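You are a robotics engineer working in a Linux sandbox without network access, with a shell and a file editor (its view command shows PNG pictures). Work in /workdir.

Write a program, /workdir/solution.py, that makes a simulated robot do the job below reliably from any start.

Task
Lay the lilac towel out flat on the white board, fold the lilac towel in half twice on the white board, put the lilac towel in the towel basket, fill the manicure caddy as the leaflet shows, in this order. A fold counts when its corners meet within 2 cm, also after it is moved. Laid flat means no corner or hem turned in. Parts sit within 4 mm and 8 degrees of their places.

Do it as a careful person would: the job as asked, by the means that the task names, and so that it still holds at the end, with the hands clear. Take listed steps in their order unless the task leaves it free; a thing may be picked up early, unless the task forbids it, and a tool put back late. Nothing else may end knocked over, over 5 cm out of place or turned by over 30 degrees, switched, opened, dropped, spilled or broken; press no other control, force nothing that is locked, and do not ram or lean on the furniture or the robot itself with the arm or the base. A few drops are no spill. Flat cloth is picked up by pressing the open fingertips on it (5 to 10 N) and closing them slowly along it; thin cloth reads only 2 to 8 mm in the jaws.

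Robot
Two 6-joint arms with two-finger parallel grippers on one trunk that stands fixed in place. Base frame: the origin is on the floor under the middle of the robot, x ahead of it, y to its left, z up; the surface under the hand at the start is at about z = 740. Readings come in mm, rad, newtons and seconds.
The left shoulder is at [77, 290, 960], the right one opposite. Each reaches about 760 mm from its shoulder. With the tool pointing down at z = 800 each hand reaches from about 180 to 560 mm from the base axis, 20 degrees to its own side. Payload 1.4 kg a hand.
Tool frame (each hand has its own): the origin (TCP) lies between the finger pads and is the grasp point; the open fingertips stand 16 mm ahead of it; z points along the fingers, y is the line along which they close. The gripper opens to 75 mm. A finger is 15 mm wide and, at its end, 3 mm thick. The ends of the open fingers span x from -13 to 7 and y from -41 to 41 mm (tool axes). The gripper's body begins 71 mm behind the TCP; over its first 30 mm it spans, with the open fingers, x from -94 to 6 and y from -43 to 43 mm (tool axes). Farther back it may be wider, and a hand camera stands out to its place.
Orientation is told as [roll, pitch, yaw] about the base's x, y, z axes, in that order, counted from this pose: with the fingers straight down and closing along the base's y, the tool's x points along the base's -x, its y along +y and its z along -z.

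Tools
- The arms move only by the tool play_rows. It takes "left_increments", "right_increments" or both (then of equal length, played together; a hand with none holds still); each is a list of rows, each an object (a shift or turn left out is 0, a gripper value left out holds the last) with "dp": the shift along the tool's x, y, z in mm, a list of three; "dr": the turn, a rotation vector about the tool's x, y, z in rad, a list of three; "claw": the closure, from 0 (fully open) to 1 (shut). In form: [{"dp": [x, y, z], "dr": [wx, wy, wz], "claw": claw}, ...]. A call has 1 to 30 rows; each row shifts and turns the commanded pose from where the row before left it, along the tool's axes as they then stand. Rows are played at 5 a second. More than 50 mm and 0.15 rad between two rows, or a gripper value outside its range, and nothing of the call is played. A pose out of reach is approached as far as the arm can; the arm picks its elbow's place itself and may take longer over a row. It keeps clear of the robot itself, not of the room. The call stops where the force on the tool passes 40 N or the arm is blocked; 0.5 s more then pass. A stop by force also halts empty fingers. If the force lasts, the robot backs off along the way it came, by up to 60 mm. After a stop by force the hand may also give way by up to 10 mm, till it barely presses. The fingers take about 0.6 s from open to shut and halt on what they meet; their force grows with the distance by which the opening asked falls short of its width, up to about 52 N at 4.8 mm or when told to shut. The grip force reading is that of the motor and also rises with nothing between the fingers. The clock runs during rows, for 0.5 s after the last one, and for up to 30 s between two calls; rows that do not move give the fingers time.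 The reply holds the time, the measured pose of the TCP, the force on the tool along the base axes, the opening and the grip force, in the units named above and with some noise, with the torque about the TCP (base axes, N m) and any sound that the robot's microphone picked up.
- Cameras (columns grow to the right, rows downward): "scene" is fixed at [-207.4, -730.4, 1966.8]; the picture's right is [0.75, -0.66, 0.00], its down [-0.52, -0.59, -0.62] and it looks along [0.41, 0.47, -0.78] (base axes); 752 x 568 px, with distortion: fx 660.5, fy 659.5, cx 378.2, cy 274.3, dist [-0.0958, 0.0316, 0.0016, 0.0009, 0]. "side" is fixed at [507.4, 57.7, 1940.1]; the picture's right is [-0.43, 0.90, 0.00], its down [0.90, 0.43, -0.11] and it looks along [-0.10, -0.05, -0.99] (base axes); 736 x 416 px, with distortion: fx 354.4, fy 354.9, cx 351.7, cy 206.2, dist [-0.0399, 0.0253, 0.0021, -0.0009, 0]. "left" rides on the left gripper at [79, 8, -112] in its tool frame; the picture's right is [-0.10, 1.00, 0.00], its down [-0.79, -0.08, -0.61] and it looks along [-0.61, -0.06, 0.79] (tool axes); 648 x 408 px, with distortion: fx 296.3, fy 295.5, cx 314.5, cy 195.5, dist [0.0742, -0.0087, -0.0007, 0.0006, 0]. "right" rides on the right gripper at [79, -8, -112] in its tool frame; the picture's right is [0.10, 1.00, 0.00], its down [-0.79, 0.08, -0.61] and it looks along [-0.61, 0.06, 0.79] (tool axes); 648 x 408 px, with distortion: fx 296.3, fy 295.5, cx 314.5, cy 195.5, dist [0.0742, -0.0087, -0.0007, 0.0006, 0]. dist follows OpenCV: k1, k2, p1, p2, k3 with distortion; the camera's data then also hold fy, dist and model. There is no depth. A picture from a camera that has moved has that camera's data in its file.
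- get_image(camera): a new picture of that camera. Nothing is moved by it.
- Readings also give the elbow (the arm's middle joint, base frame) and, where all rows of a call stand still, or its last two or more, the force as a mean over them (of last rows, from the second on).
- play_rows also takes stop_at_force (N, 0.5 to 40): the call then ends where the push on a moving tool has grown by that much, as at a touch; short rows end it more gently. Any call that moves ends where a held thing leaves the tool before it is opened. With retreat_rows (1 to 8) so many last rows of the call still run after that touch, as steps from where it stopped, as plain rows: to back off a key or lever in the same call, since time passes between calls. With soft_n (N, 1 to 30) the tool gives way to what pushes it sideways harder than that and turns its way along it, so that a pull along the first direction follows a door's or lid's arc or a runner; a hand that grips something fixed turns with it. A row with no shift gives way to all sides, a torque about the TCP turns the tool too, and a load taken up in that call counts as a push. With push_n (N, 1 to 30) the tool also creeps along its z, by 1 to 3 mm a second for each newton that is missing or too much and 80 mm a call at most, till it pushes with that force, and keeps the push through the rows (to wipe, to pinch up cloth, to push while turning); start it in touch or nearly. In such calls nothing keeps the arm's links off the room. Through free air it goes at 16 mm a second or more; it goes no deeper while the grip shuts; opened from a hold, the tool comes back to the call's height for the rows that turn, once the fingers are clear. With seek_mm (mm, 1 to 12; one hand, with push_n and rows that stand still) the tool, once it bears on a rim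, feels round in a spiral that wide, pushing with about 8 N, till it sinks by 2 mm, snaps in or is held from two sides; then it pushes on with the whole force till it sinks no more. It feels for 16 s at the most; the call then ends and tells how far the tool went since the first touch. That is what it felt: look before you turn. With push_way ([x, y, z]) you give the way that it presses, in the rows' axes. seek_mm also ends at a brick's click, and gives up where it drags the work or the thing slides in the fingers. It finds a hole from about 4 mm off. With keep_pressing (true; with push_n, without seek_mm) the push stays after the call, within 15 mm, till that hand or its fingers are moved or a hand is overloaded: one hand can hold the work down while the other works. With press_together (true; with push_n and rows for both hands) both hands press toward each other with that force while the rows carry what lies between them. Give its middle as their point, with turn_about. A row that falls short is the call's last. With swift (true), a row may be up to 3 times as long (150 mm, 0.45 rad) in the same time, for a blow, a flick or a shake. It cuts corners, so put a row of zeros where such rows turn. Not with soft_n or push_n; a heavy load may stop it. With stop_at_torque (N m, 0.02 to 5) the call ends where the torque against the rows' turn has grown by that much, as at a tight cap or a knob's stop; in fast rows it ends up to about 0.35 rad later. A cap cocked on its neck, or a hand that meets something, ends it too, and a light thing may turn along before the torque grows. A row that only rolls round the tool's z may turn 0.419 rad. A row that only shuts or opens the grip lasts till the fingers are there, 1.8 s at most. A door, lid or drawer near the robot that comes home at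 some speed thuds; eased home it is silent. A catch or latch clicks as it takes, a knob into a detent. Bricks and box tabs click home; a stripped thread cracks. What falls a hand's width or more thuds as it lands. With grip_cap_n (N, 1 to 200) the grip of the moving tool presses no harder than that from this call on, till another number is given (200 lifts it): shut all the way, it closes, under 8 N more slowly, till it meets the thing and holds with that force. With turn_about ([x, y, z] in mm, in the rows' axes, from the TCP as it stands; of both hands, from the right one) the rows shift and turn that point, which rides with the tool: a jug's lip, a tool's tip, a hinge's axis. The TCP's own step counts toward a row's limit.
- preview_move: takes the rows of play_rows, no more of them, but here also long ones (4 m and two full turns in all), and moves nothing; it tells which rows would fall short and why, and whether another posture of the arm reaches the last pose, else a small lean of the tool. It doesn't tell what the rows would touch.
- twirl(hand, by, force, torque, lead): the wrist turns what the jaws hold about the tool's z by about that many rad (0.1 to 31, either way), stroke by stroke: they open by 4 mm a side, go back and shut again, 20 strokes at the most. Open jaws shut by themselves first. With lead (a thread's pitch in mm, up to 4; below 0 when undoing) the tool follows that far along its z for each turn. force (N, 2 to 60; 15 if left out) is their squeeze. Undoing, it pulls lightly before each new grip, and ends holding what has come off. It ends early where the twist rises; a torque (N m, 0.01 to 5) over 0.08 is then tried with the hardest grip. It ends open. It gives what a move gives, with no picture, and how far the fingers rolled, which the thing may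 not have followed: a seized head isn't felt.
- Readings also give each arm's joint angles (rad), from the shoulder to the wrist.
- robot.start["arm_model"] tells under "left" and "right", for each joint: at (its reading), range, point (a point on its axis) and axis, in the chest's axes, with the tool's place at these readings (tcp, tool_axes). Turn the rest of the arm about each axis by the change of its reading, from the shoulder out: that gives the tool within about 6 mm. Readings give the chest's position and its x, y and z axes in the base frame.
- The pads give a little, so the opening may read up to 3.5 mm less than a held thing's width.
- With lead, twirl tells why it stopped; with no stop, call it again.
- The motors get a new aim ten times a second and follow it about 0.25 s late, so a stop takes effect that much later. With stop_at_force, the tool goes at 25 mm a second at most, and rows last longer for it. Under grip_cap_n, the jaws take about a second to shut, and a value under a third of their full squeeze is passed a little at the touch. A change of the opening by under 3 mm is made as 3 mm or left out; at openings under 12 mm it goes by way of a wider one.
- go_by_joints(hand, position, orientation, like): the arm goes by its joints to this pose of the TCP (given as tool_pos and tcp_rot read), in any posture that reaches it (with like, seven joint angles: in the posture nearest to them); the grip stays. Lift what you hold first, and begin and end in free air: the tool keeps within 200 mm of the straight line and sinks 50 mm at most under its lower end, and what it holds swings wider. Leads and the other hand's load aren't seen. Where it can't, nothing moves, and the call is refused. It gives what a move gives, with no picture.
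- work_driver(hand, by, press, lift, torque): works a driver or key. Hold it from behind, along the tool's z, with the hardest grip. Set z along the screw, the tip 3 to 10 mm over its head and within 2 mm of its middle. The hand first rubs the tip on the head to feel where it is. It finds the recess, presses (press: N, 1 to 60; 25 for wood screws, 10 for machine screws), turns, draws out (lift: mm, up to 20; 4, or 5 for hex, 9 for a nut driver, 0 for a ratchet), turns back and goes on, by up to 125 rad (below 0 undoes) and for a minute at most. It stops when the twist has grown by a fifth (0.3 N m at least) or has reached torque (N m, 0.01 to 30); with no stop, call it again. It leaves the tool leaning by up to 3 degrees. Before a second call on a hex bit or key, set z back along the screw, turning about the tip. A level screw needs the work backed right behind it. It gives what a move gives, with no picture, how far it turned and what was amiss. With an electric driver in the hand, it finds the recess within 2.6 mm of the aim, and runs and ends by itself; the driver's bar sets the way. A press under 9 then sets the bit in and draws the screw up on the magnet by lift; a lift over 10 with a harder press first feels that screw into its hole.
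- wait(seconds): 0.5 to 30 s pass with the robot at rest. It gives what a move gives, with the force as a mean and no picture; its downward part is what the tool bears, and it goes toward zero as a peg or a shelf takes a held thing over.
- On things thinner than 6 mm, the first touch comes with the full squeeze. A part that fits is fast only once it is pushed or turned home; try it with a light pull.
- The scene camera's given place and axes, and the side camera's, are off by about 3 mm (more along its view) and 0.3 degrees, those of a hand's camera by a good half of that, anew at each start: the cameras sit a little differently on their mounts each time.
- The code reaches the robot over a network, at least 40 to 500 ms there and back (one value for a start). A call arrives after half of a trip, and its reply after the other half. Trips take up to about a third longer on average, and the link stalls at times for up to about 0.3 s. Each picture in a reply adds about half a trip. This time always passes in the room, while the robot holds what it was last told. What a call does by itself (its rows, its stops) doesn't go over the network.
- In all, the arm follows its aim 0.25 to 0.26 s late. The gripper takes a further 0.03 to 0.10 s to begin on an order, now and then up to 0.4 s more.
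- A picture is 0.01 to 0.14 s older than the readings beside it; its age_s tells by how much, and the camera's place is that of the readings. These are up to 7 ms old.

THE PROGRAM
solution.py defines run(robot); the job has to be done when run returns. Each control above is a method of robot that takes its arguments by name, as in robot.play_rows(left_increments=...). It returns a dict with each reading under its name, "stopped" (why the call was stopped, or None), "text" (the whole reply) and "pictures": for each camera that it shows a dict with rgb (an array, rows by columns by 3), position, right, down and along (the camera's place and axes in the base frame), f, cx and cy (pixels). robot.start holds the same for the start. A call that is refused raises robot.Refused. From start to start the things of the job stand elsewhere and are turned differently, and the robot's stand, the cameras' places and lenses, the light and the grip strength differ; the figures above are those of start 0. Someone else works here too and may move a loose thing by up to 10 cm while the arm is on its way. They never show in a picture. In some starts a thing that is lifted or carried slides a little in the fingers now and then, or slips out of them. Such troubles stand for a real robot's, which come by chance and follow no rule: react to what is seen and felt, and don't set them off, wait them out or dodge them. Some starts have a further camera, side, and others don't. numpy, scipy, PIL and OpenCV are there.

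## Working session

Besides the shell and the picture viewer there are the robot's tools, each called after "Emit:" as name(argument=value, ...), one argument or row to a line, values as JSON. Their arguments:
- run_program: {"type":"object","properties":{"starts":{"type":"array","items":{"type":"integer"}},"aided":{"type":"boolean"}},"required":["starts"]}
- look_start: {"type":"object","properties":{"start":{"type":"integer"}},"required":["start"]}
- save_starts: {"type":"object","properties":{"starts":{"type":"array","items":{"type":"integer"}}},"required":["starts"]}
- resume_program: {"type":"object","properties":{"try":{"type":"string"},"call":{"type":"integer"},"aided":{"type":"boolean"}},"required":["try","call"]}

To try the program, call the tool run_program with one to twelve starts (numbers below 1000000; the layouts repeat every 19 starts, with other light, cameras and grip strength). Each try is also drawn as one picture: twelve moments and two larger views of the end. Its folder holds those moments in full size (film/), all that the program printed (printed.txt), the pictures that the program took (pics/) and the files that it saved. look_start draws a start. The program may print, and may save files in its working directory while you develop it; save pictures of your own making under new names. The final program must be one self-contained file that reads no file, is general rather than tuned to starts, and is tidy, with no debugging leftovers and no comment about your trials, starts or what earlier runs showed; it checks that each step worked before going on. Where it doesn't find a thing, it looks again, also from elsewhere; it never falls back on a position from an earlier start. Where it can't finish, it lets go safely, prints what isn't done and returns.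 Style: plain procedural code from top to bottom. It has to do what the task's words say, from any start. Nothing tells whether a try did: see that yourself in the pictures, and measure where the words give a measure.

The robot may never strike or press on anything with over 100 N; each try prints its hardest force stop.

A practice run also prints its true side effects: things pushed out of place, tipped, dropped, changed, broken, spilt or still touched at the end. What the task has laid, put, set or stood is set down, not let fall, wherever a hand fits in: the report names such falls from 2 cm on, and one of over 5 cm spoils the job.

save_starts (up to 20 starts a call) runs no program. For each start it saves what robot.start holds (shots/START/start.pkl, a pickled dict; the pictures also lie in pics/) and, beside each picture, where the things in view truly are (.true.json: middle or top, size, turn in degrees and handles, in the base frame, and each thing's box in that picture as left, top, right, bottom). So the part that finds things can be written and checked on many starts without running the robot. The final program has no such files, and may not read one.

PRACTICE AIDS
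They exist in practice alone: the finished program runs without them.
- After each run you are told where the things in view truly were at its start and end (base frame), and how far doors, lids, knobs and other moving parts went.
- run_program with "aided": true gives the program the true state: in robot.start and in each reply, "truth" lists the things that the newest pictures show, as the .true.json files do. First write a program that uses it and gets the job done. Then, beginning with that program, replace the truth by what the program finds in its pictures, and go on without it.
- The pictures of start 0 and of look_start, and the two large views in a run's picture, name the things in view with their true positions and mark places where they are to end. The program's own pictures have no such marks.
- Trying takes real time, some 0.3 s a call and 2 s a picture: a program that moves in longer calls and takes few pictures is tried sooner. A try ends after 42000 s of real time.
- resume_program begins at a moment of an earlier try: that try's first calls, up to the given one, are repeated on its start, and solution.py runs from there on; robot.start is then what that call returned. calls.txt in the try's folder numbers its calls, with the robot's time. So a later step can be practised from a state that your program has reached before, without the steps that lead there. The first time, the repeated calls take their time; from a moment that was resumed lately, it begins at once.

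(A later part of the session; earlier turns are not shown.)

Emit:
run_program(
  starts=[57,58,60,61,62,63,65,67,69,72,73,74],
  aided=true,
)

```text
start 57: the program ran to its end; ended at 277 s after 109 calls; force stops 0; side effects: none; picture: runs/014_start57/film.png
truly, at the start (base frame, mm): lilac towel middle [522.0, -68.0, 763.0], its own corners [[450.0, 14.0, 748.0], [434.0, -114.0, 748.0], [596.0, -112.0, 748.0], [537.0, 18.0, 748.0]], 31% lying open; white board top [480.0, -68.0, 744.0], turned -91.0 degrees; towel basket top [441.0, -447.0, 745.0], turned -94.0 degrees; manicure caddy middle [568.0, 299.0, 753.0], turned -86.0 degrees; base coat bottle middle [343.0, 276.0, 780.0], turned -90.0 degrees; red lacquer bottle middle [323.0, 384.0, 780.0], turned 168.0 degrees; plum lacquer bottle middle [291.0, 256.0, 776.0], turned -20.0 degrees; top coat bottle middle [390.0, 433.0, 776.0], turned 117.0 degrees; remover bottle middle [414.0, 230.0, 789.0], turned -90.0 degrees; cuticle oil bottle middle [397.0, 367.0, 785.0], turned 113.0 degrees; hand cream pot middle [414.0, 305.0, 771.0], turned -90.0 degrees; bottle tray middle [380.0, 305.0, 744.0], turned -90.0 degrees; white board middle [480.0, -68.0, 742.0], turned -91.0 degrees; towel basket middle [441.0, -447.0, 762.0], turned -94.0 degrees
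truly, at the end (base frame, mm): lilac towel middle [456.0, -441.0, 758.0], its own corners [[362.0, -493.0, 763.0], [367.0, -484.0, 748.0], [371.0, -488.0, 753.0], [347.0, -481.0, 756.0]], 27% lying open; white board top [480.0, -68.0, 744.0], turned -91.0 degrees; towel basket top [441.0, -447.0, 745.0], turned -94.0 degrees; manicure caddy middle [568.0, 299.0, 753.0], turned -86.0 degrees; base coat bottle middle [343.0, 276.0, 780.0], turned -90.0 degrees; red lacquer bottle middle [323.0, 384.0, 780.0], turned 168.0 degrees; plum lacquer bottle middle [291.0, 256.0, 776.0], turned -20.0 degrees; top coat bottle middle [390.0, 433.0, 776.0], turned 117.0 degrees; remover bottle middle [414.0, 230.0, 789.0], turned -90.0 degrees; cuticle oil bottle middle [397.0, 367.0, 785.0], turned 113.0 degrees; hand cream pot middle [414.0, 305.0, 771.0], turned -90.0 degrees; bottle tray middle [380.0, 305.0, 744.0], turned -90.0 degrees; towel basket middle [441.0, -447.0, 762.0], turned -94.0 degrees; white board middle [480.0, -68.0, 742.0], turned -91.0 degrees

start 58: the program ran to its end; ended at 409 s after 171 calls; force stops 0; side effects: none; picture: runs/014_start58/film.png
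truly, at the start (base frame, mm): lilac towel middle [448.0, -27.0, 763.0], its own corners [[374.0, 53.0, 748.0], [361.0, -75.0, 748.0], [522.0, -69.0, 748.0], [461.0, 60.0, 748.0]], 31% lying open; white board top [405.0, -27.0, 744.0], turned -90.0 degrees; towel basket top [371.0, -391.0, 745.0], turned -92.0 degrees; manicure caddy middle [530.0, 380.0, 753.0], turned -172.0 degrees; base coat bottle middle [293.0, 326.0, 780.0], turned -90.0 degrees; red lacquer bottle middle [293.0, 440.0, 780.0], turned -90.0 degrees; plum lacquer bottle middle [293.0, 269.0, 780.0], turned -90.0 degrees; top coat bottle middle [241.0, 402.0, 776.0], turned 34.0 degrees; remover bottle middle [364.0, 280.0, 789.0], turned -90.0 degrees; cuticle oil bottle middle [342.0, 447.0, 785.0], turned 130.0 degrees; hand cream pot middle [364.0, 355.0, 771.0], turned -90.0 degrees; white board middle [405.0, -27.0, 742.0], turned -90.0 degrees; bottle tray middle [330.0, 355.0, 744.0], turned -90.0 degrees; towel basket middle [371.0, -391.0, 762.0], turned -92.0 degrees
truly, at the end (base frame, mm): lilac towel middle [389.0, -12.0, 748.0], its own corners [[529.0, 170.0, 751.0], [530.0, -192.0, 752.0], [257.0, -199.0, 748.0], [253.0, 170.0, 748.0]], 100% lying open; white board top [405.0, -27.0, 744.0], turned -90.0 degrees; towel basket top [371.0, -391.0, 745.0], turned -92.0 degrees; manicure caddy middle [530.0, 380.0, 753.0], turned -172.0 degrees; base coat bottle middle [293.0, 326.0, 780.0], turned -90.0 degrees; red lacquer bottle middle [293.0, 440.0, 780.0], turned -90.0 degrees; plum lacquer bottle middle [293.0, 269.0, 780.0], turned -90.0 degrees; top coat bottle middle [241.0, 402.0, 776.0], turned 34.0 degrees; remover bottle middle [364.0, 280.0, 789.0], turned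 -90.0 degrees; cuticle oil bottle middle [342.0, 447.0, 785.0], turned 130.0 degrees; hand cream pot middle [364.0, 355.0, 771.0], turned -90.0 degrees; white board middle [405.0, -27.0, 742.0], turned -90.0 degrees; towel basket middle [371.0, -391.0, 762.0], turned -92.0 degrees; bottle tray middle [330.0, 355.0, 744.0], turned -90.0 degrees; manicure leaflet middle [793.0, 224.0, 873.0], turned -86.0 degrees; manifold bar middle [559.0, 360.0, 495.0], turned -90.0 degrees

start 60: the program ran to its end; ended at 338 s after 132 calls; force stops 0; side effects: none; picture: runs/014_start60/film.png
truly, at the start (base frame, mm): lilac towel middle [573.0, -79.0, 763.0], its own corners [[499.0, 2.0, 748.0], [486.0, -127.0, 748.0], [648.0, -121.0, 748.0], [586.0, 8.0, 748.0]], 31% lying open; white board top [531.0, -79.0, 744.0], turned -90.0 degrees; towel basket top [483.0, -445.0, 745.0], turned -94.0 degrees; manicure caddy middle [627.0, 321.0, 753.0], turned -83.0 degrees; base coat bottle middle [393.0, 276.0, 780.0], turned -90.0 degrees; red lacquer bottle middle [382.0, 378.0, 780.0], turned 76.0 degrees; plum lacquer bottle middle [393.0, 219.0, 780.0], turned -90.0 degrees; top coat bottle middle [341.0, 229.0, 776.0], turned -116.0 degrees; remover bottle middle [464.0, 230.0, 789.0], turned -90.0 degrees; cuticle oil bottle middle [464.0, 380.0, 785.0], turned -90.0 degrees; hand cream pot middle [455.0, 301.0, 771.0], turned -100.0 degrees; bottle tray middle [430.0, 305.0, 744.0], turned -90.0 degrees; white board middle [531.0, -79.0, 742.0], turned -90.0 degrees; towel basket middle [483.0, -445.0, 762.0], turned -94.0 degrees
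truly, at the end (base frame, mm): lilac towel middle [494.0, -438.0, 758.0], its own corners [[416.0, -496.0, 748.0], [414.0, -503.0, 767.0], [401.0, -494.0, 756.0], [411.0, -491.0, 753.0]], 26% lying open; white board top [531.0, -79.0, 744.0], turned -90.0 degrees; towel basket top [483.0, -445.0, 745.0], turned -94.0 degrees; manicure caddy middle [627.0, 321.0, 753.0], turned -83.0 degrees; base coat bottle middle [393.0, 276.0, 780.0], turned -90.0 degrees; red lacquer bottle middle [382.0, 378.0, 780.0], turned 76.0 degrees; plum lacquer bottle middle [393.0, 219.0, 780.0], turned -90.0 degrees; top coat bottle middle [341.0, 229.0, 776.0], turned -116.0 degrees; remover bottle middle [464.0, 230.0, 789.0], turned -90.0 degrees; cuticle oil bottle middle [464.0, 380.0, 785.0], turned -90.0 degrees; hand cream pot middle [455.0, 301.0, 771.0], turned -100.0 degrees; bottle tray middle [430.0, 305.0, 744.0], turned -90.0 degrees; towel basket middle [483.0, -445.0, 762.0], turned -94.0 degrees; white board middle [531.0, -79.0, 742.0], turned -90.0 degrees

start 61: the program ran to its end; ended at 385 s after 161 calls; force stops 0; side effects: none; picture: runs/014_start61/film.png
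truly, at the start (base frame, mm): lilac towel middle [429.0, 81.0, 763.0], its own corners [[354.0, 160.0, 748.0], [344.0, 32.0, 748.0], [505.0, 41.0, 748.0], [441.0, 168.0, 748.0]], 31% lying open; white board top [387.0, 80.0, 744.0], turned -89.0 degrees; towel basket top [334.0, -305.0, 745.0], turned -86.0 degrees; manicure caddy middle [436.0, 485.0, 753.0], turned 89.0 degrees; base coat bottle middle [243.0, 426.0, 780.0], turned -90.0 degrees; red lacquer bottle middle [229.0, 583.0, 776.0], turned -81.0 degrees; plum lacquer bottle middle [243.0, 369.0, 780.0], turned -90.0 degrees; top coat bottle middle [269.0, 516.0, 780.0], turned 107.0 degrees; remover bottle middle [314.0, 380.0, 789.0], turned -90.0 degrees; cuticle oil bottle middle [314.0, 530.0, 785.0], turned -90.0 degrees; hand cream pot middle [327.0, 445.0, 771.0], turned 149.0 degrees; white board middle [387.0, 80.0, 742.0], turned -89.0 degrees; bottle tray middle [280.0, 455.0, 744.0], turned -90.0 degrees; towel basket middle [334.0, -305.0, 762.0], turned -86.0 degrees
truly, at the end (base frame, mm): lilac towel middle [438.0, 76.0, 752.0], its own corners [[502.0, -103.0, 765.0], [502.0, 245.0, 768.0], [504.0, 260.0, 748.0], [505.0, -101.0, 755.0]], 52% lying open; white board top [387.0, 80.0, 744.0], turned -89.0 degrees; towel basket top [334.0, -305.0, 745.0], turned -86.0 degrees; manicure caddy middle [436.0, 485.0, 753.0], turned 89.0 degrees; base coat bottle middle [243.0, 426.0, 780.0], turned -90.0 degrees; red lacquer bottle middle [229.0, 583.0, 776.0], turned -81.0 degrees; plum lacquer bottle middle [243.0, 369.0, 780.0], turned -90.0 degrees; top coat bottle middle [269.0, 516.0, 780.0], turned 107.0 degrees; remover bottle middle [314.0, 380.0, 789.0], turned -90.0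 degrees; cuticle oil bottle middle [314.0, 530.0, 785.0], turned -90.0 degrees; hand cream pot middle [327.0, 445.0, 771.0], turned 149.0 degrees; white board middle [387.0, 80.0, 742.0], turned -89.0 degrees; towel basket middle [334.0, -305.0, 762.0], turned -86.0 degrees; manicure leaflet middle [716.0, 424.0, 873.0], turned -88.0 degrees; bottle tray middle [280.0, 455.0, 744.0], turned -90.0 degrees

start 62: the program ran to its end; ended at 289 s after 117 calls; force stops 0; side effects: none; picture: runs/014_start62/film.png
truly, at the start (base frame, mm): lilac towel middle [538.0, -16.0, 763.0], its own corners [[464.0, 64.0, 748.0], [452.0, -65.0, 748.0], [613.0, -57.0, 748.0], [550.0, 71.0, 748.0]], 31% lying open; white board top [496.0, -16.0, 744.0], turned -89.0 degrees; towel basket top [433.0, -405.0, 745.0], turned -92.0 degrees; manicure caddy middle [569.0, 372.0, 753.0], turned -78.0 degrees; base coat bottle middle [347.0, 372.0, 780.0], turned -98.0 degrees; red lacquer bottle middle [290.0, 369.0, 776.0], turned -26.0 degrees; plum lacquer bottle middle [293.0, 229.0, 776.0], turned -88.0 degrees; top coat bottle middle [335.0, 279.0, 780.0], turned 42.0 degrees; remover bottle middle [414.0, 280.0, 789.0], turned -90.0 degrees; cuticle oil bottle middle [423.0, 416.0, 785.0], turned 45.0 degrees; hand cream pot middle [414.0, 355.0, 771.0], turned -90.0 degrees; bottle tray middle [380.0, 355.0, 744.0], turned -90.0 degrees; white board middle [496.0, -16.0, 742.0], turned -89.0 degrees; towel basket middle [433.0, -405.0, 762.0], turned -92.0 degrees
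truly, at the end (base frame, mm): lilac towel middle [436.0, -395.0, 758.0], its own corners [[351.0, -456.0, 760.0], [340.0, -456.0, 753.0], [336.0, -438.0, 753.0], [340.0, -425.0, 761.0]], 28% lying open; white board top [496.0, -16.0, 744.0], turned -89.0 degrees; towel basket top [433.0, -405.0, 745.0], turned -92.0 degrees; manicure caddy middle [569.0, 372.0, 753.0], turned -78.0 degrees; base coat bottle middle [347.0, 372.0, 780.0], turned -98.0 degrees; red lacquer bottle middle [290.0, 369.0, 776.0], turned -26.0 degrees; plum lacquer bottle middle [293.0, 229.0, 776.0], turned -88.0 degrees; top coat bottle middle [335.0, 279.0, 780.0], turned 42.0 degrees; remover bottle middle [414.0, 280.0, 789.0], turned -90.0 degrees; cuticle oil bottle middle [423.0, 416.0, 785.0], turned 45.0 degrees; hand cream pot middle [414.0, 355.0, 771.0], turned -90.0 degrees; bottle tray middle [380.0, 355.0, 744.0], turned -90.0 degrees; towel basket middle [433.0, -405.0, 762.0], turned -92.0 degrees; white board middle [496.0, -16.0, 742.0], turned -89.0 degrees

start 63: the program ran to its end; ended at 536 s after 217 calls; force stops 0; side effects: none; picture: runs/014_start63/film.png
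truly, at the start (base frame, mm): lilac towel middle [410.0, -21.0, 763.0], its own corners [[335.0, 58.0, 748.0], [325.0, -70.0, 748.0], [486.0, -61.0, 748.0], [422.0, 66.0, 748.0]], 31% lying open; white board top [368.0, -21.0, 744.0], turned -89.0 degrees; towel basket top [343.0, -398.0, 745.0], turned -89.0 degrees; manicure caddy middle [499.0, 413.0, 753.0], turned -90.0 degrees; base coat bottle middle [243.0, 327.0, 780.0], turned -90.0 degrees; red lacquer bottle middle [243.0, 441.0, 780.0], turned -90.0 degrees; plum lacquer bottle middle [243.0, 270.0, 780.0], turned -90.0 degrees; top coat bottle middle [243.0, 384.0, 780.0], turned -90.0 degrees; remover bottle middle [314.0, 280.0, 789.0], turned -90.0 degrees; cuticle oil bottle middle [314.0, 430.0, 785.0], turned -90.0 degrees; hand cream pot middle [314.0, 355.0, 771.0], turned -90.0 degrees; white board middle [368.0, -21.0, 742.0], turned -89.0 degrees; bottle tray middle [280.0, 355.0, 744.0], turned -90.0 degrees; manicure leaflet middle [690.0, 248.0, 873.0], turned -88.0 degrees; towel basket middle [343.0, -398.0, 762.0], turned -89.0 degrees
truly, at the end (base frame, mm): lilac towel middle [453.0, -21.0, 750.0], its own corners [[601.0, 128.0, 769.0], [313.0, 100.0, 760.0], [277.0, -170.0, 748.0], [638.0, -113.0, 743.0]], 80% lying open; white board top [368.0, -22.0, 744.0], turned -89.0 degrees; towel basket top [343.0, -398.0, 745.0], turned -89.0 degrees; manicure caddy middle [499.0, 413.0, 753.0], turned -90.0 degrees; base coat bottle middle [243.0, 327.0, 780.0], turned -90.0 degrees; red lacquer bottle middle [243.0, 441.0, 780.0], turned -90.0 degrees; plum lacquer bottle middle [243.0, 270.0, 780.0], turned -90.0 degrees; top coat bottle middle [243.0, 384.0, 780.0], turned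 -90.0 degrees; remover bottle middle [314.0, 280.0, 789.0], turned -90.0 degrees; cuticle oil bottle middle [314.0, 430.0, 785.0], turned -90.0 degrees; hand cream pot middle [314.0, 355.0, 771.0], turned -90.0 degrees; manicure leaflet middle [690.0, 248.0, 873.0], turned -88.0 degrees; white board middle [368.0, -22.0, 742.0], turned -89.0 degrees; bottle tray middle [280.0, 355.0, 744.0], turned -90.0 degrees; towel basket middle [343.0, -398.0, 762.0], turned -89.0 degrees

start 65: the program ran to its end; ended at 342 s after 156 calls; force stops 0; side effects: none; picture: runs/014_start65/film.png
truly, at the start (base frame, mm): lilac towel middle [522.0, 90.0, 763.0], its own corners [[449.0, 170.0, 748.0], [436.0, 42.0, 748.0], [597.0, 48.0, 748.0], [536.0, 176.0, 748.0]], 31% lying open; white board top [480.0, 90.0, 744.0], turned -90.0 degrees; towel basket top [437.0, -302.0, 745.0], turned -92.0 degrees; manicure caddy middle [592.0, 502.0, 753.0], turned -106.0 degrees; base coat bottle middle [290.0, 343.0, 776.0], turned 102.0 degrees; red lacquer bottle middle [354.0, 532.0, 780.0], turned -163.0 degrees; plum lacquer bottle middle [332.0, 370.0, 780.0], turned -93.0 degrees; top coat bottle middle [343.0, 483.0, 780.0], turned -90.0 degrees; remover bottle middle [414.0, 380.0, 789.0], turned -90.0 degrees; cuticle oil bottle middle [414.0, 530.0, 785.0], turned -90.0 degrees; hand cream pot middle [414.0, 455.0, 771.0], turned -90.0 degrees; bottle tray middle [380.0, 455.0, 744.0], turned -90.0 degrees; white board middle [480.0, 90.0, 742.0], turned -90.0 degrees; towel basket middle [437.0, -302.0, 762.0], turned -92.0 degrees
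truly, at the end (base frame, mm): lilac towel middle [446.0, -304.0, 759.0], its own corners [[370.0, -375.0, 767.0], [401.0, -327.0, 749.0], [368.0, -361.0, 748.0], [357.0, -357.0, 749.0]], 26% lying open; white board top [480.0, 90.0, 744.0], turned -90.0 degrees; towel basket top [437.0, -302.0, 745.0], turned -92.0 degrees; manicure caddy middle [592.0, 502.0, 753.0], turned -106.0 degrees; base coat bottle middle [290.0, 343.0, 776.0], turned 102.0 degrees; red lacquer bottle middle [354.0, 532.0, 780.0], turned -163.0 degrees; plum lacquer bottle middle [332.0, 370.0, 780.0], turned -93.0 degrees; top coat bottle middle [343.0, 483.0, 780.0], turned -90.0 degrees; remover bottle middle [414.0, 380.0, 789.0], turned -90.0 degrees; cuticle oil bottle middle [414.0, 530.0, 785.0], turned -90.0 degrees; hand cream pot middle [414.0, 455.0, 771.0], turned -90.0 degrees; towel basket middle [437.0, -302.0, 762.0], turned -92.0 degrees; bottle tray middle [380.0, 455.0, 744.0], turned -90.0 degrees; white board middle [480.0, 90.0, 742.0], turned -90.0 degrees

start 67: the program ran to its end; ended at 388 s after 156 calls; force stops 0; side effects: none; picture: runs/014_start67/film.png
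truly, at the start (base frame, mm): lilac towel middle [418.0, -63.0, 763.0], its own corners [[352.0, 23.0, 748.0], [328.0, -103.0, 748.0], [489.0, -111.0, 748.0], [439.0, 23.0, 748.0]], 32% lying open; white board top [376.0, -59.0, 744.0], turned -95.0 degrees; towel basket top [350.0, -435.0, 745.0], turned -90.0 degrees; manicure caddy middle [506.0, 326.0, 753.0], turned -100.0 degrees; base coat bottle middle [191.0, 377.0, 776.0], turned -135.0 degrees; red lacquer bottle middle [226.0, 290.0, 780.0], turned 101.0 degrees; plum lacquer bottle middle [243.0, 219.0, 780.0], turned -90.0 degrees; top coat bottle middle [250.0, 369.0, 780.0], turned -110.0 degrees; remover bottle middle [314.0, 230.0, 789.0], turned -90.0 degrees; cuticle oil bottle middle [305.0, 397.0, 785.0], turned -64.0 degrees; hand cream pot middle [314.0, 305.0, 771.0], turned -90.0 degrees; white board middle [376.0, -59.0, 742.0], turned -95.0 degrees; bottle tray middle [280.0, 305.0, 744.0], turned -90.0 degrees; towel basket middle [350.0, -435.0, 762.0], turned -90.0 degrees
truly, at the end (base frame, mm): lilac towel middle [400.0, -40.0, 750.0], its own corners [[276.0, -213.0, 748.0], [328.0, 151.0, 748.0], [506.0, 124.0, 774.0], [470.0, -228.0, 771.0]], 81% lying open; white board top [376.0, -59.0, 744.0], turned -95.0 degrees; towel basket top [350.0, -435.0, 745.0], turned -90.0 degrees; manicure caddy middle [506.0, 326.0, 753.0], turned -100.0 degrees; base coat bottle middle [191.0, 377.0, 776.0], turned -135.0 degrees; red lacquer bottle middle [226.0, 290.0, 780.0], turned 101.0 degrees; plum lacquer bottle middle [243.0, 219.0, 780.0], turned -90.0 degrees; top coat bottle middle [250.0, 369.0, 780.0], turned -110.0 degrees; remover bottle middle [314.0, 230.0, 789.0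], turned -90.0 degrees; cuticle oil bottle middle [305.0, 397.0, 785.0], turned -64.0 degrees; hand cream pot middle [314.0, 305.0, 771.0], turned -90.0 degrees; white board middle [376.0, -59.0, 742.0], turned -95.0 degrees; manicure leaflet middle [738.0, 205.0, 873.0], turned -88.0 degrees; towel basket middle [350.0, -435.0, 762.0], turned -90.0 degrees; bottle tray middle [280.0, 305.0, 744.0], turned -90.0 degrees

start 69: the program ran to its end; ended at 269 s after 110 calls; force stops 0; side effects: none; picture: runs/014_start69/film.png
truly, at the start (base frame, mm): lilac towel middle [513.0, -53.0, 763.0], its own corners [[437.0, 25.0, 748.0], [428.0, -103.0, 748.0], [589.0, -93.0, 748.0], [524.0, 34.0, 748.0]], 32% lying open; white board top [471.0, -54.0, 744.0], turned -88.0 degrees; towel basket top [442.0, -452.0, 745.0], turned -92.0 degrees; manicure caddy middle [579.0, 328.0, 753.0], turned 10.0 degrees; base coat bottle middle [291.0, 299.0, 776.0], turned 155.0 degrees; red lacquer bottle middle [362.0, 358.0, 780.0], turned -14.0 degrees; plum lacquer bottle middle [407.0, 375.0, 780.0], turned 11.0 degrees; top coat bottle middle [290.0, 412.0, 776.0], turned -108.0 degrees; remover bottle middle [414.0, 230.0, 789.0], turned -90.0 degrees; cuticle oil bottle middle [289.0, 238.0, 781.0], turned 99.0 degrees; hand cream pot middle [414.0, 305.0, 771.0], turned -90.0 degrees; bottle tray middle [381.0, 305.0, 744.0], turned -90.0 degrees; white board middle [471.0, -54.0, 742.0], turned -88.0 degrees; towel basket middle [442.0, -452.0, 762.0], turned -92.0 degrees
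truly, at the end (base frame, mm): lilac towel middle [452.0, -449.0, 758.0], its own corners [[379.0, -516.0, 766.0], [368.0, -515.0, 748.0], [364.0, -507.0, 752.0], [367.0, -510.0, 760.0]], 27% lying open; white board top [471.0, -54.0, 744.0], turned -88.0 degrees; towel basket top [442.0, -452.0, 745.0], turned -92.0 degrees; manicure caddy middle [579.0, 328.0, 753.0], turned 10.0 degrees; base coat bottle middle [291.0, 299.0, 776.0], turned 155.0 degrees; red lacquer bottle middle [362.0, 358.0, 780.0], turned -14.0 degrees; plum lacquer bottle middle [407.0, 375.0, 780.0], turned 11.0 degrees; top coat bottle middle [290.0, 412.0, 776.0], turned -108.0 degrees; remover bottle middle [414.0, 230.0, 789.0], turned -90.0 degrees; cuticle oil bottle middle [289.0, 238.0, 781.0], turned 99.0 degrees; hand cream pot middle [414.0, 305.0, 771.0], turned -90.0 degrees; bottle tray middle [381.0, 305.0, 744.0], turned -90.0 degrees; towel basket middle [442.0, -452.0, 762.0], turned -92.0 degrees; white board middle [471.0, -54.0, 742.0], turned -88.0 degrees

start 72: the program ran to its end; ended at 419 s after 158 calls; force stops 0; side effects: none; picture: runs/014_start72/film.png
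truly, at the start (base frame, mm): lilac towel middle [569.0, 2.0, 763.0], its own corners [[496.0, 83.0, 748.0], [483.0, -46.0, 748.0], [644.0, -41.0, 748.0], [583.0, 88.0, 748.0]], 31% lying open; white board top [527.0, 2.0, 744.0], turned -90.0 degrees; towel basket top [499.0, -405.0, 745.0], turned -89.0 degrees; manicure caddy middle [628.0, 373.0, 753.0], turned -80.0 degrees; base coat bottle middle [393.0, 327.0, 780.0], turned -90.0 degrees; red lacquer bottle middle [393.0, 440.0, 780.0], turned -90.0 degrees; plum lacquer bottle middle [393.0, 270.0, 780.0], turned -90.0 degrees; top coat bottle middle [388.0, 396.0, 780.0], turned -118.0 degrees; remover bottle middle [464.0, 280.0, 789.0], turned -90.0 degrees; cuticle oil bottle middle [482.0, 447.0, 785.0], turned 5.0 degrees; hand cream pot middle [464.0, 355.0, 771.0], turned -90.0 degrees; white board middle [527.0, 2.0, 742.0], turned -90.0 degrees; bottle tray middle [430.0, 355.0, 744.0], turned -90.0 degrees; towel basket middle [499.0, -405.0, 762.0], turned -89.0 degrees
truly, at the end (base frame, mm): lilac towel middle [503.0, -411.0, 758.0], its own corners [[415.0, -474.0, 757.0], [415.0, -472.0, 752.0], [422.0, -476.0, 748.0], [424.0, -473.0, 768.0]], 27% lying open; white board top [527.0, 2.0, 744.0], turned -90.0 degrees; towel basket top [499.0, -405.0, 745.0], turned -89.0 degrees; manicure caddy middle [628.0, 373.0, 753.0], turned -80.0 degrees; base coat bottle middle [393.0, 327.0, 780.0], turned -90.0 degrees; red lacquer bottle middle [393.0, 440.0, 780.0], turned -90.0 degrees; plum lacquer bottle middle [393.0, 270.0, 780.0], turned -90.0 degrees; top coat bottle middle [388.0, 396.0, 780.0], turned -118.0 degrees; remover bottle middle [464.0, 280.0, 789.0], turned -90.0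 degrees; cuticle oil bottle middle [482.0, 447.0, 785.0], turned 5.0 degrees; hand cream pot middle [464.0, 355.0, 771.0], turned -90.0 degrees; bottle tray middle [430.0, 355.0, 744.0], turned -90.0 degrees; towel basket middle [499.0, -405.0, 762.0], turned -89.0 degrees

start 73: the program ran to its end; ended at 298 s after 110 calls; force stops 0; side effects: none; picture: runs/014_start73/film.png
truly, at the start (base frame, mm): lilac towel middle [562.0, -61.0, 763.0], its own corners [[484.0, 15.0, 748.0], [479.0, -114.0, 748.0], [639.0, -98.0, 748.0], [570.0, 27.0, 748.0]], 32% lying open; white board top [520.0, -63.0, 744.0], turned -86.0 degrees; towel basket top [482.0, -449.0, 745.0], turned -92.0 degrees; manicure caddy middle [615.0, 298.0, 753.0], turned -85.0 degrees; base coat bottle middle [340.0, 232.0, 776.0], turned 171.0 degrees; red lacquer bottle middle [393.0, 390.0, 780.0], turned -90.0 degrees; plum lacquer bottle middle [357.0, 432.0, 776.0], turned -179.0 degrees; top coat bottle middle [392.0, 300.0, 780.0], turned 45.0 degrees; remover bottle middle [464.0, 230.0, 789.0], turned -90.0 degrees; cuticle oil bottle middle [464.0, 380.0, 785.0], turned -90.0 degrees; hand cream pot middle [464.0, 305.0, 771.0], turned -90.0 degrees; white board middle [520.0, -63.0, 742.0], turned -86.0 degrees; bottle tray middle [430.0, 305.0, 744.0], turned -90.0 degrees; towel basket middle [482.0, -449.0, 762.0], turned -92.0 degrees
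truly, at the end (base frame, mm): lilac towel middle [493.0, -445.0, 758.0], its own corners [[411.0, -509.0, 762.0], [411.0, -513.0, 751.0], [420.0, -493.0, 755.0], [403.0, -503.0, 750.0]], 28% lying open; white board top [520.0, -63.0, 744.0], turned -86.0 degrees; towel basket top [482.0, -449.0, 745.0], turned -92.0 degrees; manicure caddy middle [615.0, 298.0, 753.0], turned -85.0 degrees; base coat bottle middle [340.0, 232.0, 776.0], turned 171.0 degrees; red lacquer bottle middle [393.0, 390.0, 780.0], turned -90.0 degrees; plum lacquer bottle middle [357.0, 432.0, 776.0], turned -179.0 degrees; top coat bottle middle [392.0, 300.0, 780.0], turned 45.0 degrees; remover bottle middle [464.0, 230.0, 789.0], turned -90.0 degrees; cuticle oil bottle middle [464.0, 380.0, 785.0], turned -90.0 degrees; hand cream pot middle [464.0, 305.0, 771.0], turned -90.0 degrees; bottle tray middle [430.0, 305.0, 744.0], turned -90.0 degrees; towel basket middle [482.0, -449.0, 762.0], turned -92.0 degrees; white board middle [520.0, -63.0, 742.0], turned -86.0 degrees

start 74: the program ran to its end; ended at 387 s after 136 calls; force stops 0; side effects: none; picture: runs/014_start74/film.png
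truly, at the start (base frame, mm): lilac towel middle [423.0, 78.0, 763.0], its own corners [[347.0, 156.0, 748.0], [338.0, 28.0, 748.0], [499.0, 39.0, 748.0], [433.0, 165.0, 748.0]], 31% lying open; white board top [381.0, 77.0, 744.0], turned -88.0 degrees; towel basket top [344.0, -292.0, 745.0], turned -91.0 degrees; manicure caddy middle [491.0, 519.0, 753.0], turned 77.0 degrees; base coat bottle middle [190.0, 430.0, 776.0], turned -9.0 degrees; red lacquer bottle middle [283.0, 524.0, 780.0], turned -107.0 degrees; plum lacquer bottle middle [243.0, 369.0, 780.0], turned -90.0 degrees; top coat bottle middle [246.0, 414.0, 780.0], turned 105.0 degrees; remover bottle middle [314.0, 380.0, 789.0], turned -90.0 degrees; cuticle oil bottle middle [335.0, 526.0, 785.0], turned -24.0 degrees; hand cream pot middle [314.0, 455.0, 771.0], turned -90.0 degrees; bottle tray middle [280.0, 455.0, 744.0], turned -90.0 degrees; white board middle [381.0, 77.0, 742.0], turned -88.0 degrees; towel basket middle [344.0, -292.0, 762.0], turned -91.0 degrees; manicure leaflet middle [738.0, 398.0, 873.0], turned -81.0 degrees
truly, at the end (base frame, mm): lilac towel middle [430.0, 94.0, 752.0], its own corners [[525.0, -103.0, 768.0], [423.0, 241.0, 753.0], [387.0, 295.0, 748.0], [267.0, -52.0, 748.0]], 74% lying open; white board top [381.0, 77.0, 744.0], turned -88.0 degrees; towel basket top [344.0, -292.0, 745.0], turned -91.0 degrees; manicure caddy middle [491.0, 519.0, 753.0], turned 77.0 degrees; base coat bottle middle [190.0, 430.0, 776.0], turned -9.0 degrees; red lacquer bottle middle [283.0, 524.0, 780.0], turned -107.0 degrees; plum lacquer bottle middle [243.0, 369.0, 780.0], turned -90.0 degrees; top coat bottle middle [246.0, 414.0, 780.0], turned 105.0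 degrees; remover bottle middle [314.0, 380.0, 789.0], turned -90.0 degrees; cuticle oil bottle middle [335.0, 526.0, 785.0], turned -24.0 degrees; hand cream pot middle [314.0, 455.0, 771.0], turned -90.0 degrees; white board middle [381.0, 77.0, 742.0], turned -88.0 degrees; towel basket middle [344.0, -292.0, 762.0], turned -91.0 degrees; manicure leaflet middle [738.0, 398.0, 873.0], turned -81.0 degrees; bottle tray middle [280.0, 455.0, 744.0], turned -90.0 degrees; mounting plate middle [390.0, 460.0, 501.0], turned -90.0 degrees
```

```bash
cd /workdir; for k in 57 58 60 61 62 63; do echo "== $k"; sed -e 's/np.True_/T/; s/np.False_/F/; s/True/T/g; s/False/F/g' runs/014_start$k/res.txt | tr -d "'" | sed 's/, /,/g; s/^ *//' | grep -v "^locate\|^fold_over" | cut -c1-170; done
```

```text
== 57
see_towel #0-3 t=0+6 (open 0.31 area 0.35,[0.12@2:81,0.38@2:67])
pinch #3-11 t=6+17 (T,[r w2.3 c2[8,8,45] 0.38 d45])
draw_out right #11-13 t=23+11 (T,r w2.3 c2[18,-27,60])
second_corner left #13-15 t=34+4 0.45@0:4
pinch #15-22 t=38+15 (T,[l w2.7 c0[-9,0,4] 0.45 d45])
spread_out #22-29 t=53+20 (span 379,[l w2.7 c0[-14,3,3],r w2.3 c2[53,-56,-8]])
second_corner right #31-33 t=77+4 0.50@1:22
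pinch #33-41 t=81+16 (T,[r w5.9 c1[23,14,13] 0.50 d36])
spread_out #41-47 t=97+19 (span 311,[l w2.3 c0[-13,2,3],r w5.5 c1[23,12,12]])
see_towel #49-52 t=125+9 (open 1.0 area 1.03,[0.68@2:1,0.93@1:6,0.15@0:1,0.99@3:3])
shape_of #52-52 t=134+0 (0,{area: 0.9,off: 1.0},[[104,200,3],[123,-163,4],[-153,-179,3],[-165,188,9]])
pinch #52-60 t=134+17 (T,[l w5.9 c3[11,-1,3] 1.00 d36,r w5.1 c2[-13,-3,18] 1.00 d36])
fold_forward #52-70 t=134+40 (T,pairs [4,4,15,15] spread 368 (3d 368),[[18,196,4],[34,-170,3],[30,-172,17],[15,181,9]])
see_towel #70-73 t=174+10 (open 0.52 area 0.52,[0.28@2:132,0.89@1:4,0.83@0:3,0.15@3:138])
shape_of #73-73 t=184+0 (1,{off: 0.9},[[18,196,4],[34,-170,3],[30,-172,17],[15,181,9]])
pinch #73-81 t=184+18 (T,[l w7.4 c3[-48,5,-2] 1.00 d55])
fold_across #73-89 t=184+36 (T,pairs [2,2,4,13] spread 17 (3d 22),[[33,-117,22],[31,-120,3],[29,-121,9],[23,-132,21]])
see_towel #89-92 t=220+7 (open 0.27 area 0.29,[0.72@0:181])
shape_of #92-92 t=227+0 (2,{},[[33,-117,22],[31,-120,3],[29,-121,9],[23,-132,21]])
find_basket #92-94 t=227+4 (fit 0.71,[2.5,-1.4])
pinch #94-101 t=230+17 (T,[r w8.6 c3[-41,-16,5] 1.00 d50])
put_away #92-106 t=227+41 (T,pairs [6,6,10,19] spread 25 (3d 25),[[-111,-427,18],[-106,-418,3],[-102,-422,8],[-126,-415,11]])
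find_basket #106-108 t=268+3 (fit 0.44,[-3.6,-9.4])
in_basket #106-108 t=268+3 (T,(array([153.6,198.7]),array([116.7, 86. ])),pairs [6,6,10,19] spread 25 (3d 25),[763,748,753,756])
tend_towel #0-108 t=0+271 TOWEL DONE
== 58
see_towel #0-3 t=0+6 (open 0.31 area 0.37,[0.16@2:69])
pinch #3-10 t=6+14 (T,[r w2.6 c2[0,-2,46] 0.16 d45])
draw_out right #10-12 t=20+10 (T,r w2.6 c2[5,-33,60])
second_corner left #12-14 t=31+3 None
see_towel #17-20 t=40+7 (open 0.43 area 0.43,[0.19@0:119,0.68@0:44])
pinch #20-28 t=47+17 (T,[l w4.5 c0[32,-4,28] 0.68 d45])
draw_out left #28-30 t=64+11 (T,l w4.2 c0[27,-3,35])
second_corner right #30-32 t=75+4 0.16@1:21
pinch #32-40 t=79+16 (T,[r w4.2 c1[23,3,15] 0.16 d45])
spread_out #40-47 t=95+20 (span 275,[l w4.0 c0[25,-4,4],r w4.2 c1[19,2,14]])
see_towel #49-52 t=120+7 (open 0.8 area 0.83,[0.90@2:1,0.30@3:46])
pinch #52-61 t=126+17 (T,[l w4.6 c3[-13,21,40] 0.30 d36,r w3.8 c2[20,3,4] 0.90 d36])
spread_out #61-68 t=144+19 (span 372,[l w4.5 c3[-25,-36,14],r w3.8 c2[17,2,2]])
second_corner right #70-72 t=167+4 0.75@2:21
pinch #72-79 t=171+14 (T,[r w4.0 c2[15,0,1] 0.75 d36])
spread_out #79-87 t=185+22 (span 390,[l w3.5 c3[-47,-10,18],r w4.0 c2[12,0,-1]])
second_corner right #89-91 t=212+3 0.94@2:21
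pinch #91-98 t=215+14 (T,[r w3.5 c2[22,-1,11] 0.94 d36])
spread_out #98-105 t=229+20 (span 369,[l w3.5 c3[-40,-22,14],r w3.5 c2[19,-2,11]])
second_corner right #107-109 t=253+3 0.79@2:23
pinch #109-117 t=256+15 (T,[r w3.8 c2[27,-3,7] 0.79 d36])
spread_out #117-124 t=272+20 (span 368,[l w3.5 c3[-42,-19,15],r w3.8 c2[23,-4,5]])
see_towel #128-131 t=300+8 (open 0.89 area 0.93,[0.82@1:0,0.96@2:4,0.26@3:82,0.73@0:6])
shape_of #131-131 t=308+0 (None,{area: 1.2,size: 3.6,bent: 1.4,off: 1.1},[[-84,232,3],[-145,-129,3],[127,-170,3],[39,170,12]])
pinch #131-140 t=308+17 (T,[l w4.0 c0[17,4,14] 0.73 d36,r w4.8 c1[25,0,13] 0.82 d36])
spread_out #140-146 t=325+18 (span 345,[l w3.8 c0[11,6,12],r w4.8 c1[22,1,11]])
see_towel #148-151 t=353+7 (open 1.0 area 1.04,[0.74@2:1,0.49@1:7,0.97@0:6,0.87@3:2])
shape_of #151-154 t=360+10 (None,{area: 3.0,size: 1.8,blunt: 1.9,bent: 9.8,off: 0.9},[[136,191,7],[125,-174,11],[-149,-168,3],[-139,199,3]])
pinch #154-163 t=370+17 (T,[l w2.7 c0[16,2,1] 0.97 d36,r w2.9 c1[5,1,-11] 0.55 d36])
spread_out #163-169 t=387+18 (span 347,[l w2.7 c0[15,2,-1],r w2.6 c1[2,1,-13]])
cloth stopped Late()
== 60
see_towel #0-3 t=0+6 (open 0.31 area 0.33,[0.33@2:67])
pinch #3-12 t=6+21 (T,[l w4.0 c1[2,-6,-9] 0.03 d45])
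draw_out left #12-15 t=27+18 (T,l w2.4 c1[-3,6,-17])
second_corner right #15-17 t=45+4 None
see_towel #20-23 t=55+6 (open 0.43 area 0.45,[0.49@3:3,0.27@0:88])
pinch #23-30 t=62+14 (T,[r w4.0 c3[1,1,-5] 0.49 d45])
draw_out right #30-32 t=76+11 (T,r w4.0 c3[0,2,-6])
second_corner left #32-34 t=86+3 0.45@1:17
pinch #34-42 t=89+16 (T,[l w4.4 c1[17,1,7] 0.45 d36])
spread_out #42-52 t=105+26 (span 451,[l w4.4 c1[14,1,3],r w4.0 c3[0,1,-6]])
second_corner right #54-56 t=140+4 0.64@0:20
pinch #56-64 t=144+16 (T,[r w4.0 c0[20,0,13] 0.64 d36])
spread_out #64-70 t=159+19 (span 316,[l w4.0 c1[11,1,0],r w4.0 c0[17,2,12]])
see_towel #72-75 t=187+8 (open 0.99 area 1.00,[0.91@3:0,0.51@0:8,0.64@1:4,0.99@2:3])
shape_of #75-75 t=195+0 (0,{off: 0.9},[[122,-158,10],[97,201,3],[-166,183,3],[-146,-184,3]])
pinch #75-83 t=195+16 (T,[l w4.0 c2[14,-3,5] 1.00 d36,r w4.8 c3[-9,-2,18] 1.00 d36])
fold_forward #75-93 t=195+39 (T,pairs [4,4,13,13] spread 362 (3d 362),[[-4,-166,10],[-19,196,3],[-24,184,17],[-8,-166,21]])
see_towel #93-96 t=234+9 (open 0.52 area 0.51,[0.72@3:130,0.71@0:4,0.88@1:2,0.37@2:127])
shape_of #96-96 t=243+0 (1,{},[[-4,-166,10],[-19,196,3],[-24,184,17],[-8,-166,21]])
pinch #96-104 t=243+17 (T,[l w7.2 c1[-41,30,18] 1.00 d55])
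fold_across #96-112 t=243+39 (T,pairs [1,1,7,8] spread 13 (3d 24),[[-6,-105,3],[-1,-100,26],[-4,-113,16],[-7,-104,10]])
see_towel #112-115 t=283+7 (open 0.27 area 0.30,[1.00@1:186])
shape_of #115-115 t=290+0 (2,{},[[-6,-105,3],[-1,-100,26],[-4,-113,16],[-7,-104,10]])
find_basket #115-117 t=290+4 (fit 0.79,[0.6,-2.1])
pinch #117-124 t=294+17 (T,[r w8.4 c2[-36,-21,10] 1.00 d50])
put_away #115-129 t=290+40 (T,pairs [7,7,7,10] spread 15 (3d 20),[[-115,-417,3],[-117,-424,22],[-130,-415,11],[-120,-412,8]])
find_basket #129-131 t=330+3 (fit 0.74,[-5.5,-0.1])
in_basket #129-131 t=330+3 (T,(array([146.8,194.6]),array([113.9, 76.9])),pairs [7,7,7,10] spread 15 (3d 20),[748,767,756,753])
tend_towel #0-131 t=0+333 TOWEL DONE
== 61
see_towel #0-3 t=0+5 (open 0.31 area 0.36,[0.15@2:68])
pinch #3-10 t=5+14 (T,[r w2.6 c2[-1,0,44] 0.15 d45])
draw_out right #10-12 t=19+11 (T,r w2.5 c2[14,-35,58])
second_corner left #12-14 t=30+3 None
see_towel #17-20 t=39+6 (open 0.42 area 0.43,[0.23@2:53,0.19@3:4,0.32@0:40,0.12@0:86])
pinch #20-28 t=45+16 (T,[l w3.8 c0[35,7,10] 0.45 d45])
draw_out left #28-30 t=61+11 (T,l w3.4 c0[31,6,11])
second_corner right #30-32 t=72+3 0.21@1:67
pinch #32-39 t=75+14 (T,[r w5.3 c1[24,-8,33] 0.21 d45])
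spread_out #39-45 t=89+19 (span 227,[l w3.2 c0[34,1,-2],r w4.9 c1[39,47,-5]])
see_towel #47-50 t=119+9 (open 0.97 area 0.96,[0.69@2:10,0.77@1:3,0.62@0:2,0.27@3:42])
shape_of #50-53 t=129+6 (None,{area: 1.3,size: 2.5,skew: 1.1,blunt: 0.9,bent: 6.0,turned: 1.0,off: 1.5},[[266,97,-2],[249,-256,-2],[-24,-254,1],[52,74,3]])
pinch #53-60 t=134+12 (T,[l w4.2 c3[17,23,21] 0.27 d45])
draw_out left #60-62 t=147+11 (T,l w4.0 c3[26,15,26])
second_corner right #62-64 t=158+4 None
see_towel #67-70 t=168+4 (open 0.64 area 0.66,[0.56@1:1])
pinch #70-78 t=172+16 (T,[l w3.6 c1[-1,-2,13] 0.56 d45])
draw_out left #78-82 t=188+19 (T,l w3.4 c1[11,-2,8])
second_corner right #82-84 t=208+3 0.45@3:30
pinch #84-91 t=211+13 (T,[r w6.9 c3[-14,-18,17] 0.45 d36])
spread_out #91-100 t=224+27 (span 399,[l w3.5 c1[0,5,11],r w6.8 c3[-15,-19,22]])
second_corner right #102-104 t=256+3 0.31@0:18
pinch #104-111 t=259+13 (T,[r w5.5 c0[19,0,11] 0.31 d36])
spread_out #111-117 t=271+18 (span 332,[l w3.5 c1[0,5,10],r w5.5 c0[17,0,8]])
see_towel #119-122 t=298+8 (open 0.93 area 0.90,[0.79@3:2,0.33@2:3])
shape_of #122-122 t=306+0 (None,{area: 1.8,size: 1.3},[[99,-182,9],[103,173,12],[-108,186,3],[-121,-180,3]])
pinch #122-131 t=306+15 (T,[l w3.9 c2[13,-2,2] 0.33 d36,r w4.9 c3[21,0,12] 0.79 d36])
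spread_out #131-137 t=321+18 (span 343,[l w3.9 c2[9,0,-2],r w4.8 c3[18,0,7]])
see_towel #139-142 t=347+7 (open 1.0 area 1.03,[0.75@0:1,0.57@3:4,0.90@2:7,0.32@1:9])
shape_of #142-142 t=354+0 (0,{area: 1.0,off: 0.9},[[-121,-180,3],[-116,179,3],[158,178,4],[154,-183,10]])
pinch #142-151 t=354+15 (T,[l w4.5 c1[-8,-1,16] 1.00 d36,r w4.0 c0[20,1,13] 1.00 d36])
fold_forward #142-161 t=354+30 (T,pairs [4,4,15,15] spread 363 (3d 363),[[112,-185,20],[118,163,23],[120,178,3],[115,-183,10]])
cloth stopped Late()
== 62
see_towel #0-3 t=0+6 (open 0.31 area 0.34,[0.17@2:68])
pinch #3-11 t=6+15 (T,[r w2.6 c2[11,4,40] 0.17 d45])
draw_out right #11-13 t=21+11 (T,r w2.6 c2[21,-24,57])
second_corner left #13-15 t=32+4 None
see_towel #18-21 t=42+7 (open 0.48 area 0.50,[0.16@2:35,0.14@3:93])
pinch #21-29 t=49+18 (T,[l w3.0 c0[-10,0,9] 0.45 d45])
draw_out left #29-32 t=67+16 (T,l w2.6 c0[-6,1,7])
second_corner right #32-34 t=83+4 0.49@1:19
pinch #34-42 t=87+14 (T,[r w5.9 c1[23,10,14] 0.49 d36])
spread_out #42-50 t=101+25 (span 306,[l w2.6 c0[-22,4,9],r w5.6 c1[20,13,11]])
see_towel #52-55 t=135+8 (open 1.0 area 1.02,[0.71@2:1,0.62@1:7,0.77@0:5,0.75@3:2])
shape_of #55-55 t=143+0 (0,{off: 0.9},[[115,195,4],[117,-163,7],[-160,-167,4],[-148,201,4]])
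pinch #55-64 t=143+15 (T,[l w4.0 c3[21,-1,0] 1.00 d36,r w5.0 c2[13,3,4] 1.00 d36])
fold_forward #55-73 t=143+34 (T,pairs [9,9,23,23] spread 361 (3d 361),[[31,189,4],[13,-171,7],[8,-164,14],[10,181,9]])
see_towel #73-76 t=177+7 (open 0.54 area 0.54,[0.29@0:2,0.14@3:127])
shape_of #76-79 t=184+6 (1,{off: 0.9},[[31,189,4],[13,-171,7],[8,-164,14],[10,181,9]])
pinch #79-86 t=191+14 (T,[l w10.6 c3[-30,4,-4] 1.00 d55])
fold_across #79-93 t=191+34 (T,pairs [6,6,8,26] spread 30 (3d 31),[[18,-115,19],[21,-127,4],[16,-121,10],[-9,-129,14]])
see_towel #93-96 t=224+6 (open 0.28 area 0.30,[0.34@0:188])
shape_of #96-99 t=230+7 (2,{size: 1.0},[[18,-115,19],[21,-127,4],[16,-121,10],[-9,-129,14]])
find_basket #99-102 t=237+8 (fit 0.79,[2.2,0.5])
pinch #102-109 t=245+16 (T,[r w9.2 c3[-24,-2,3] 1.00 d50])
put_away #99-114 t=237+43 (T,pairs [11,11,14,14] spread 32 (3d 32),[[-153,-437,15],[-164,-437,8],[-167,-419,8],[-163,-406,16]])
find_basket #114-116 t=280+3 (fit 0.67,[2.3,0.4])
in_basket #114-116 t=280+3 (T,(array([155.3,190.5]),array([96. ,93.6])),pairs [11,11,14,14] spread 32 (3d 32),[760,753,753,761])
tend_towel #0-116 t=0+283 TOWEL DONE
== 63
see_towel #0-3 t=0+6 (open 0.31 area 0.36,[0.10@2:67])
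pinch #3-10 t=6+14 (T,[r w2.5 c2[-3,1,45] 0.10 d45])
draw_out right #10-12 t=20+11 (T,r w2.5 c2[3,-31,62])
second_corner left #12-14 t=31+4 None
see_towel #17-20 t=41+7 (open 0.4 area 0.41,[0.10@2:24])
pinch #20-28 t=48+17 (T,[l w6.5 c0[27,-1,14] 0.45 d45])
draw_out left #28-30 t=64+11 (T,l w4.0 c0[27,6,25])
second_corner right #30-32 t=75+3 0.45@2:3
pinch #32-39 t=78+13 (T,[r w5.0 c2[1,-2,14] 0.45 d45])
spread_out #39-47 t=91+22 (span 405,[l w4.0 c0[23,12,20],r w3.2 c2[0,2,13]])
second_corner right #49-51 t=117+4 0.31@1:21
pinch #51-58 t=121+14 (T,[r w5.5 c1[24,6,12] 0.31 d36])
spread_out #58-65 t=134+22 (span 279,[l w4.0 c0[22,17,10],r w5.5 c1[18,13,9]])
see_towel #67-73 t=160+14 (open 0.94 area 1.00,[0.97@2:4,0.88@1:0,0.27@3:3])
shape_of #73-75 t=174+3 (None,{area: 4.4,size: 12.9,skew: 2.0,blunt: 1.2,bent: 1.9,off: 1.8},[[236,208,33],[265,-136,0],[-8,-146,8],[-5,217,5]])
pinch #75-84 t=177+17 (T,[l w4.0 c3[2,-1,10] 0.27 d45,r w4.5 c2[15,1,-3] 0.97 d36])
spread_out #84-90 t=194+19 (span 337,[l w4.0 c3[-1,-1,11],r w4.2 c2[12,0,-4]])
see_towel #92-95 t=217+7 (open 1.0 area 1.03,[0.93@1:2,0.73@2:4,0.38@3:15,0.73@0:2])
shape_of #95-98 t=225+7 (None,{area: 2.8,bent: 9.7,off: 1.0},[[-96,207,5],[-104,-160,3],[173,-162,3],[172,198,3]])
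pinch #98-107 t=231+16 (T,[l w5.2 c0[19,-5,2] 0.73 d36,r w4.8 c1[14,0,14] 0.93 d36])
spread_out #107-113 t=247+19 (span 339,[l w5.0 c0[19,-6,2],r w4.5 c1[10,1,14]])
see_towel #115-118 t=275+7 (open 1.0 area 1.02,[0.87@2:3,0.50@1:5,0.90@0:3,0.83@3:3])
shape_of #118-118 t=282+0 (0,{off: 1.0},[[170,197,3],[166,-165,11],[-103,-167,6],[-104,199,4]])
pinch #118-127 t=282+16 (T,[l w5.2 c3[20,-8,16] 1.00 d36,r w4.5 c2[18,-1,3] 1.00 d36])
fold_forward #118-137 t=282+36 (T,pairs [7,7,18,18] spread 360 (3d 360),[[143,201,3],[144,-160,10],[141,-153,14],[141,183,13]])
see_towel #137-140 t=318+7 (open 0.52 area 0.52,[0.91@0:5,0.14@0:136])
shape_of #140-143 t=325+6 (1,{off: 0.9},[[143,201,3],[144,-160,10],[141,-153,14],[141,183,13]])
fold_across #143-143 t=331+0 (F,pairs [7,7,18,18] spread 360 (3d 360),[[143,201,3],[144,-160,10],[141,-153,14],[141,183,13]])
pinch #143-151 t=331+16 (T,[l w6.2 c2[-65,51,72] 0.03 d45])
draw_out left #151-154 t=347+18 (T,l w3.5 c2[14,-64,66])
second_corner right #154-156 t=365+4 None
see_towel #159-162 t=375+6 (open 0.49 area 0.49,[0.23@0:1,0.34@2:6])
pinch #162-171 t=381+19 (T,[l w2.5 c0[3,-2,14] 0.45 d45])
draw_out left #171-175 t=400+20 (T,l w2.5 c0[0,1,11])
second_corner right #175-177 t=420+4 0.89@2:1
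pinch #177-185 t=424+16 (T,[r w3.2 c2[-4,-1,0] 0.89 d45])
spread_out #185-197 t=439+36 (span 456,[l w2.5 c0[-1,0,13],r w3.0 c2[-7,-1,-1]])
second_corner right #199-201 t=480+3 0.28@3:3
pinch #201-208 t=483+14 (T,[r w4.0 c3[1,0,-1] 0.28 d45])
spread_out #208-215 t=497+30 (span 225,[l w2.5 c0[-3,2,13],r w2.8 c3[-3,0,-2]])
cloth stopped Late()
```

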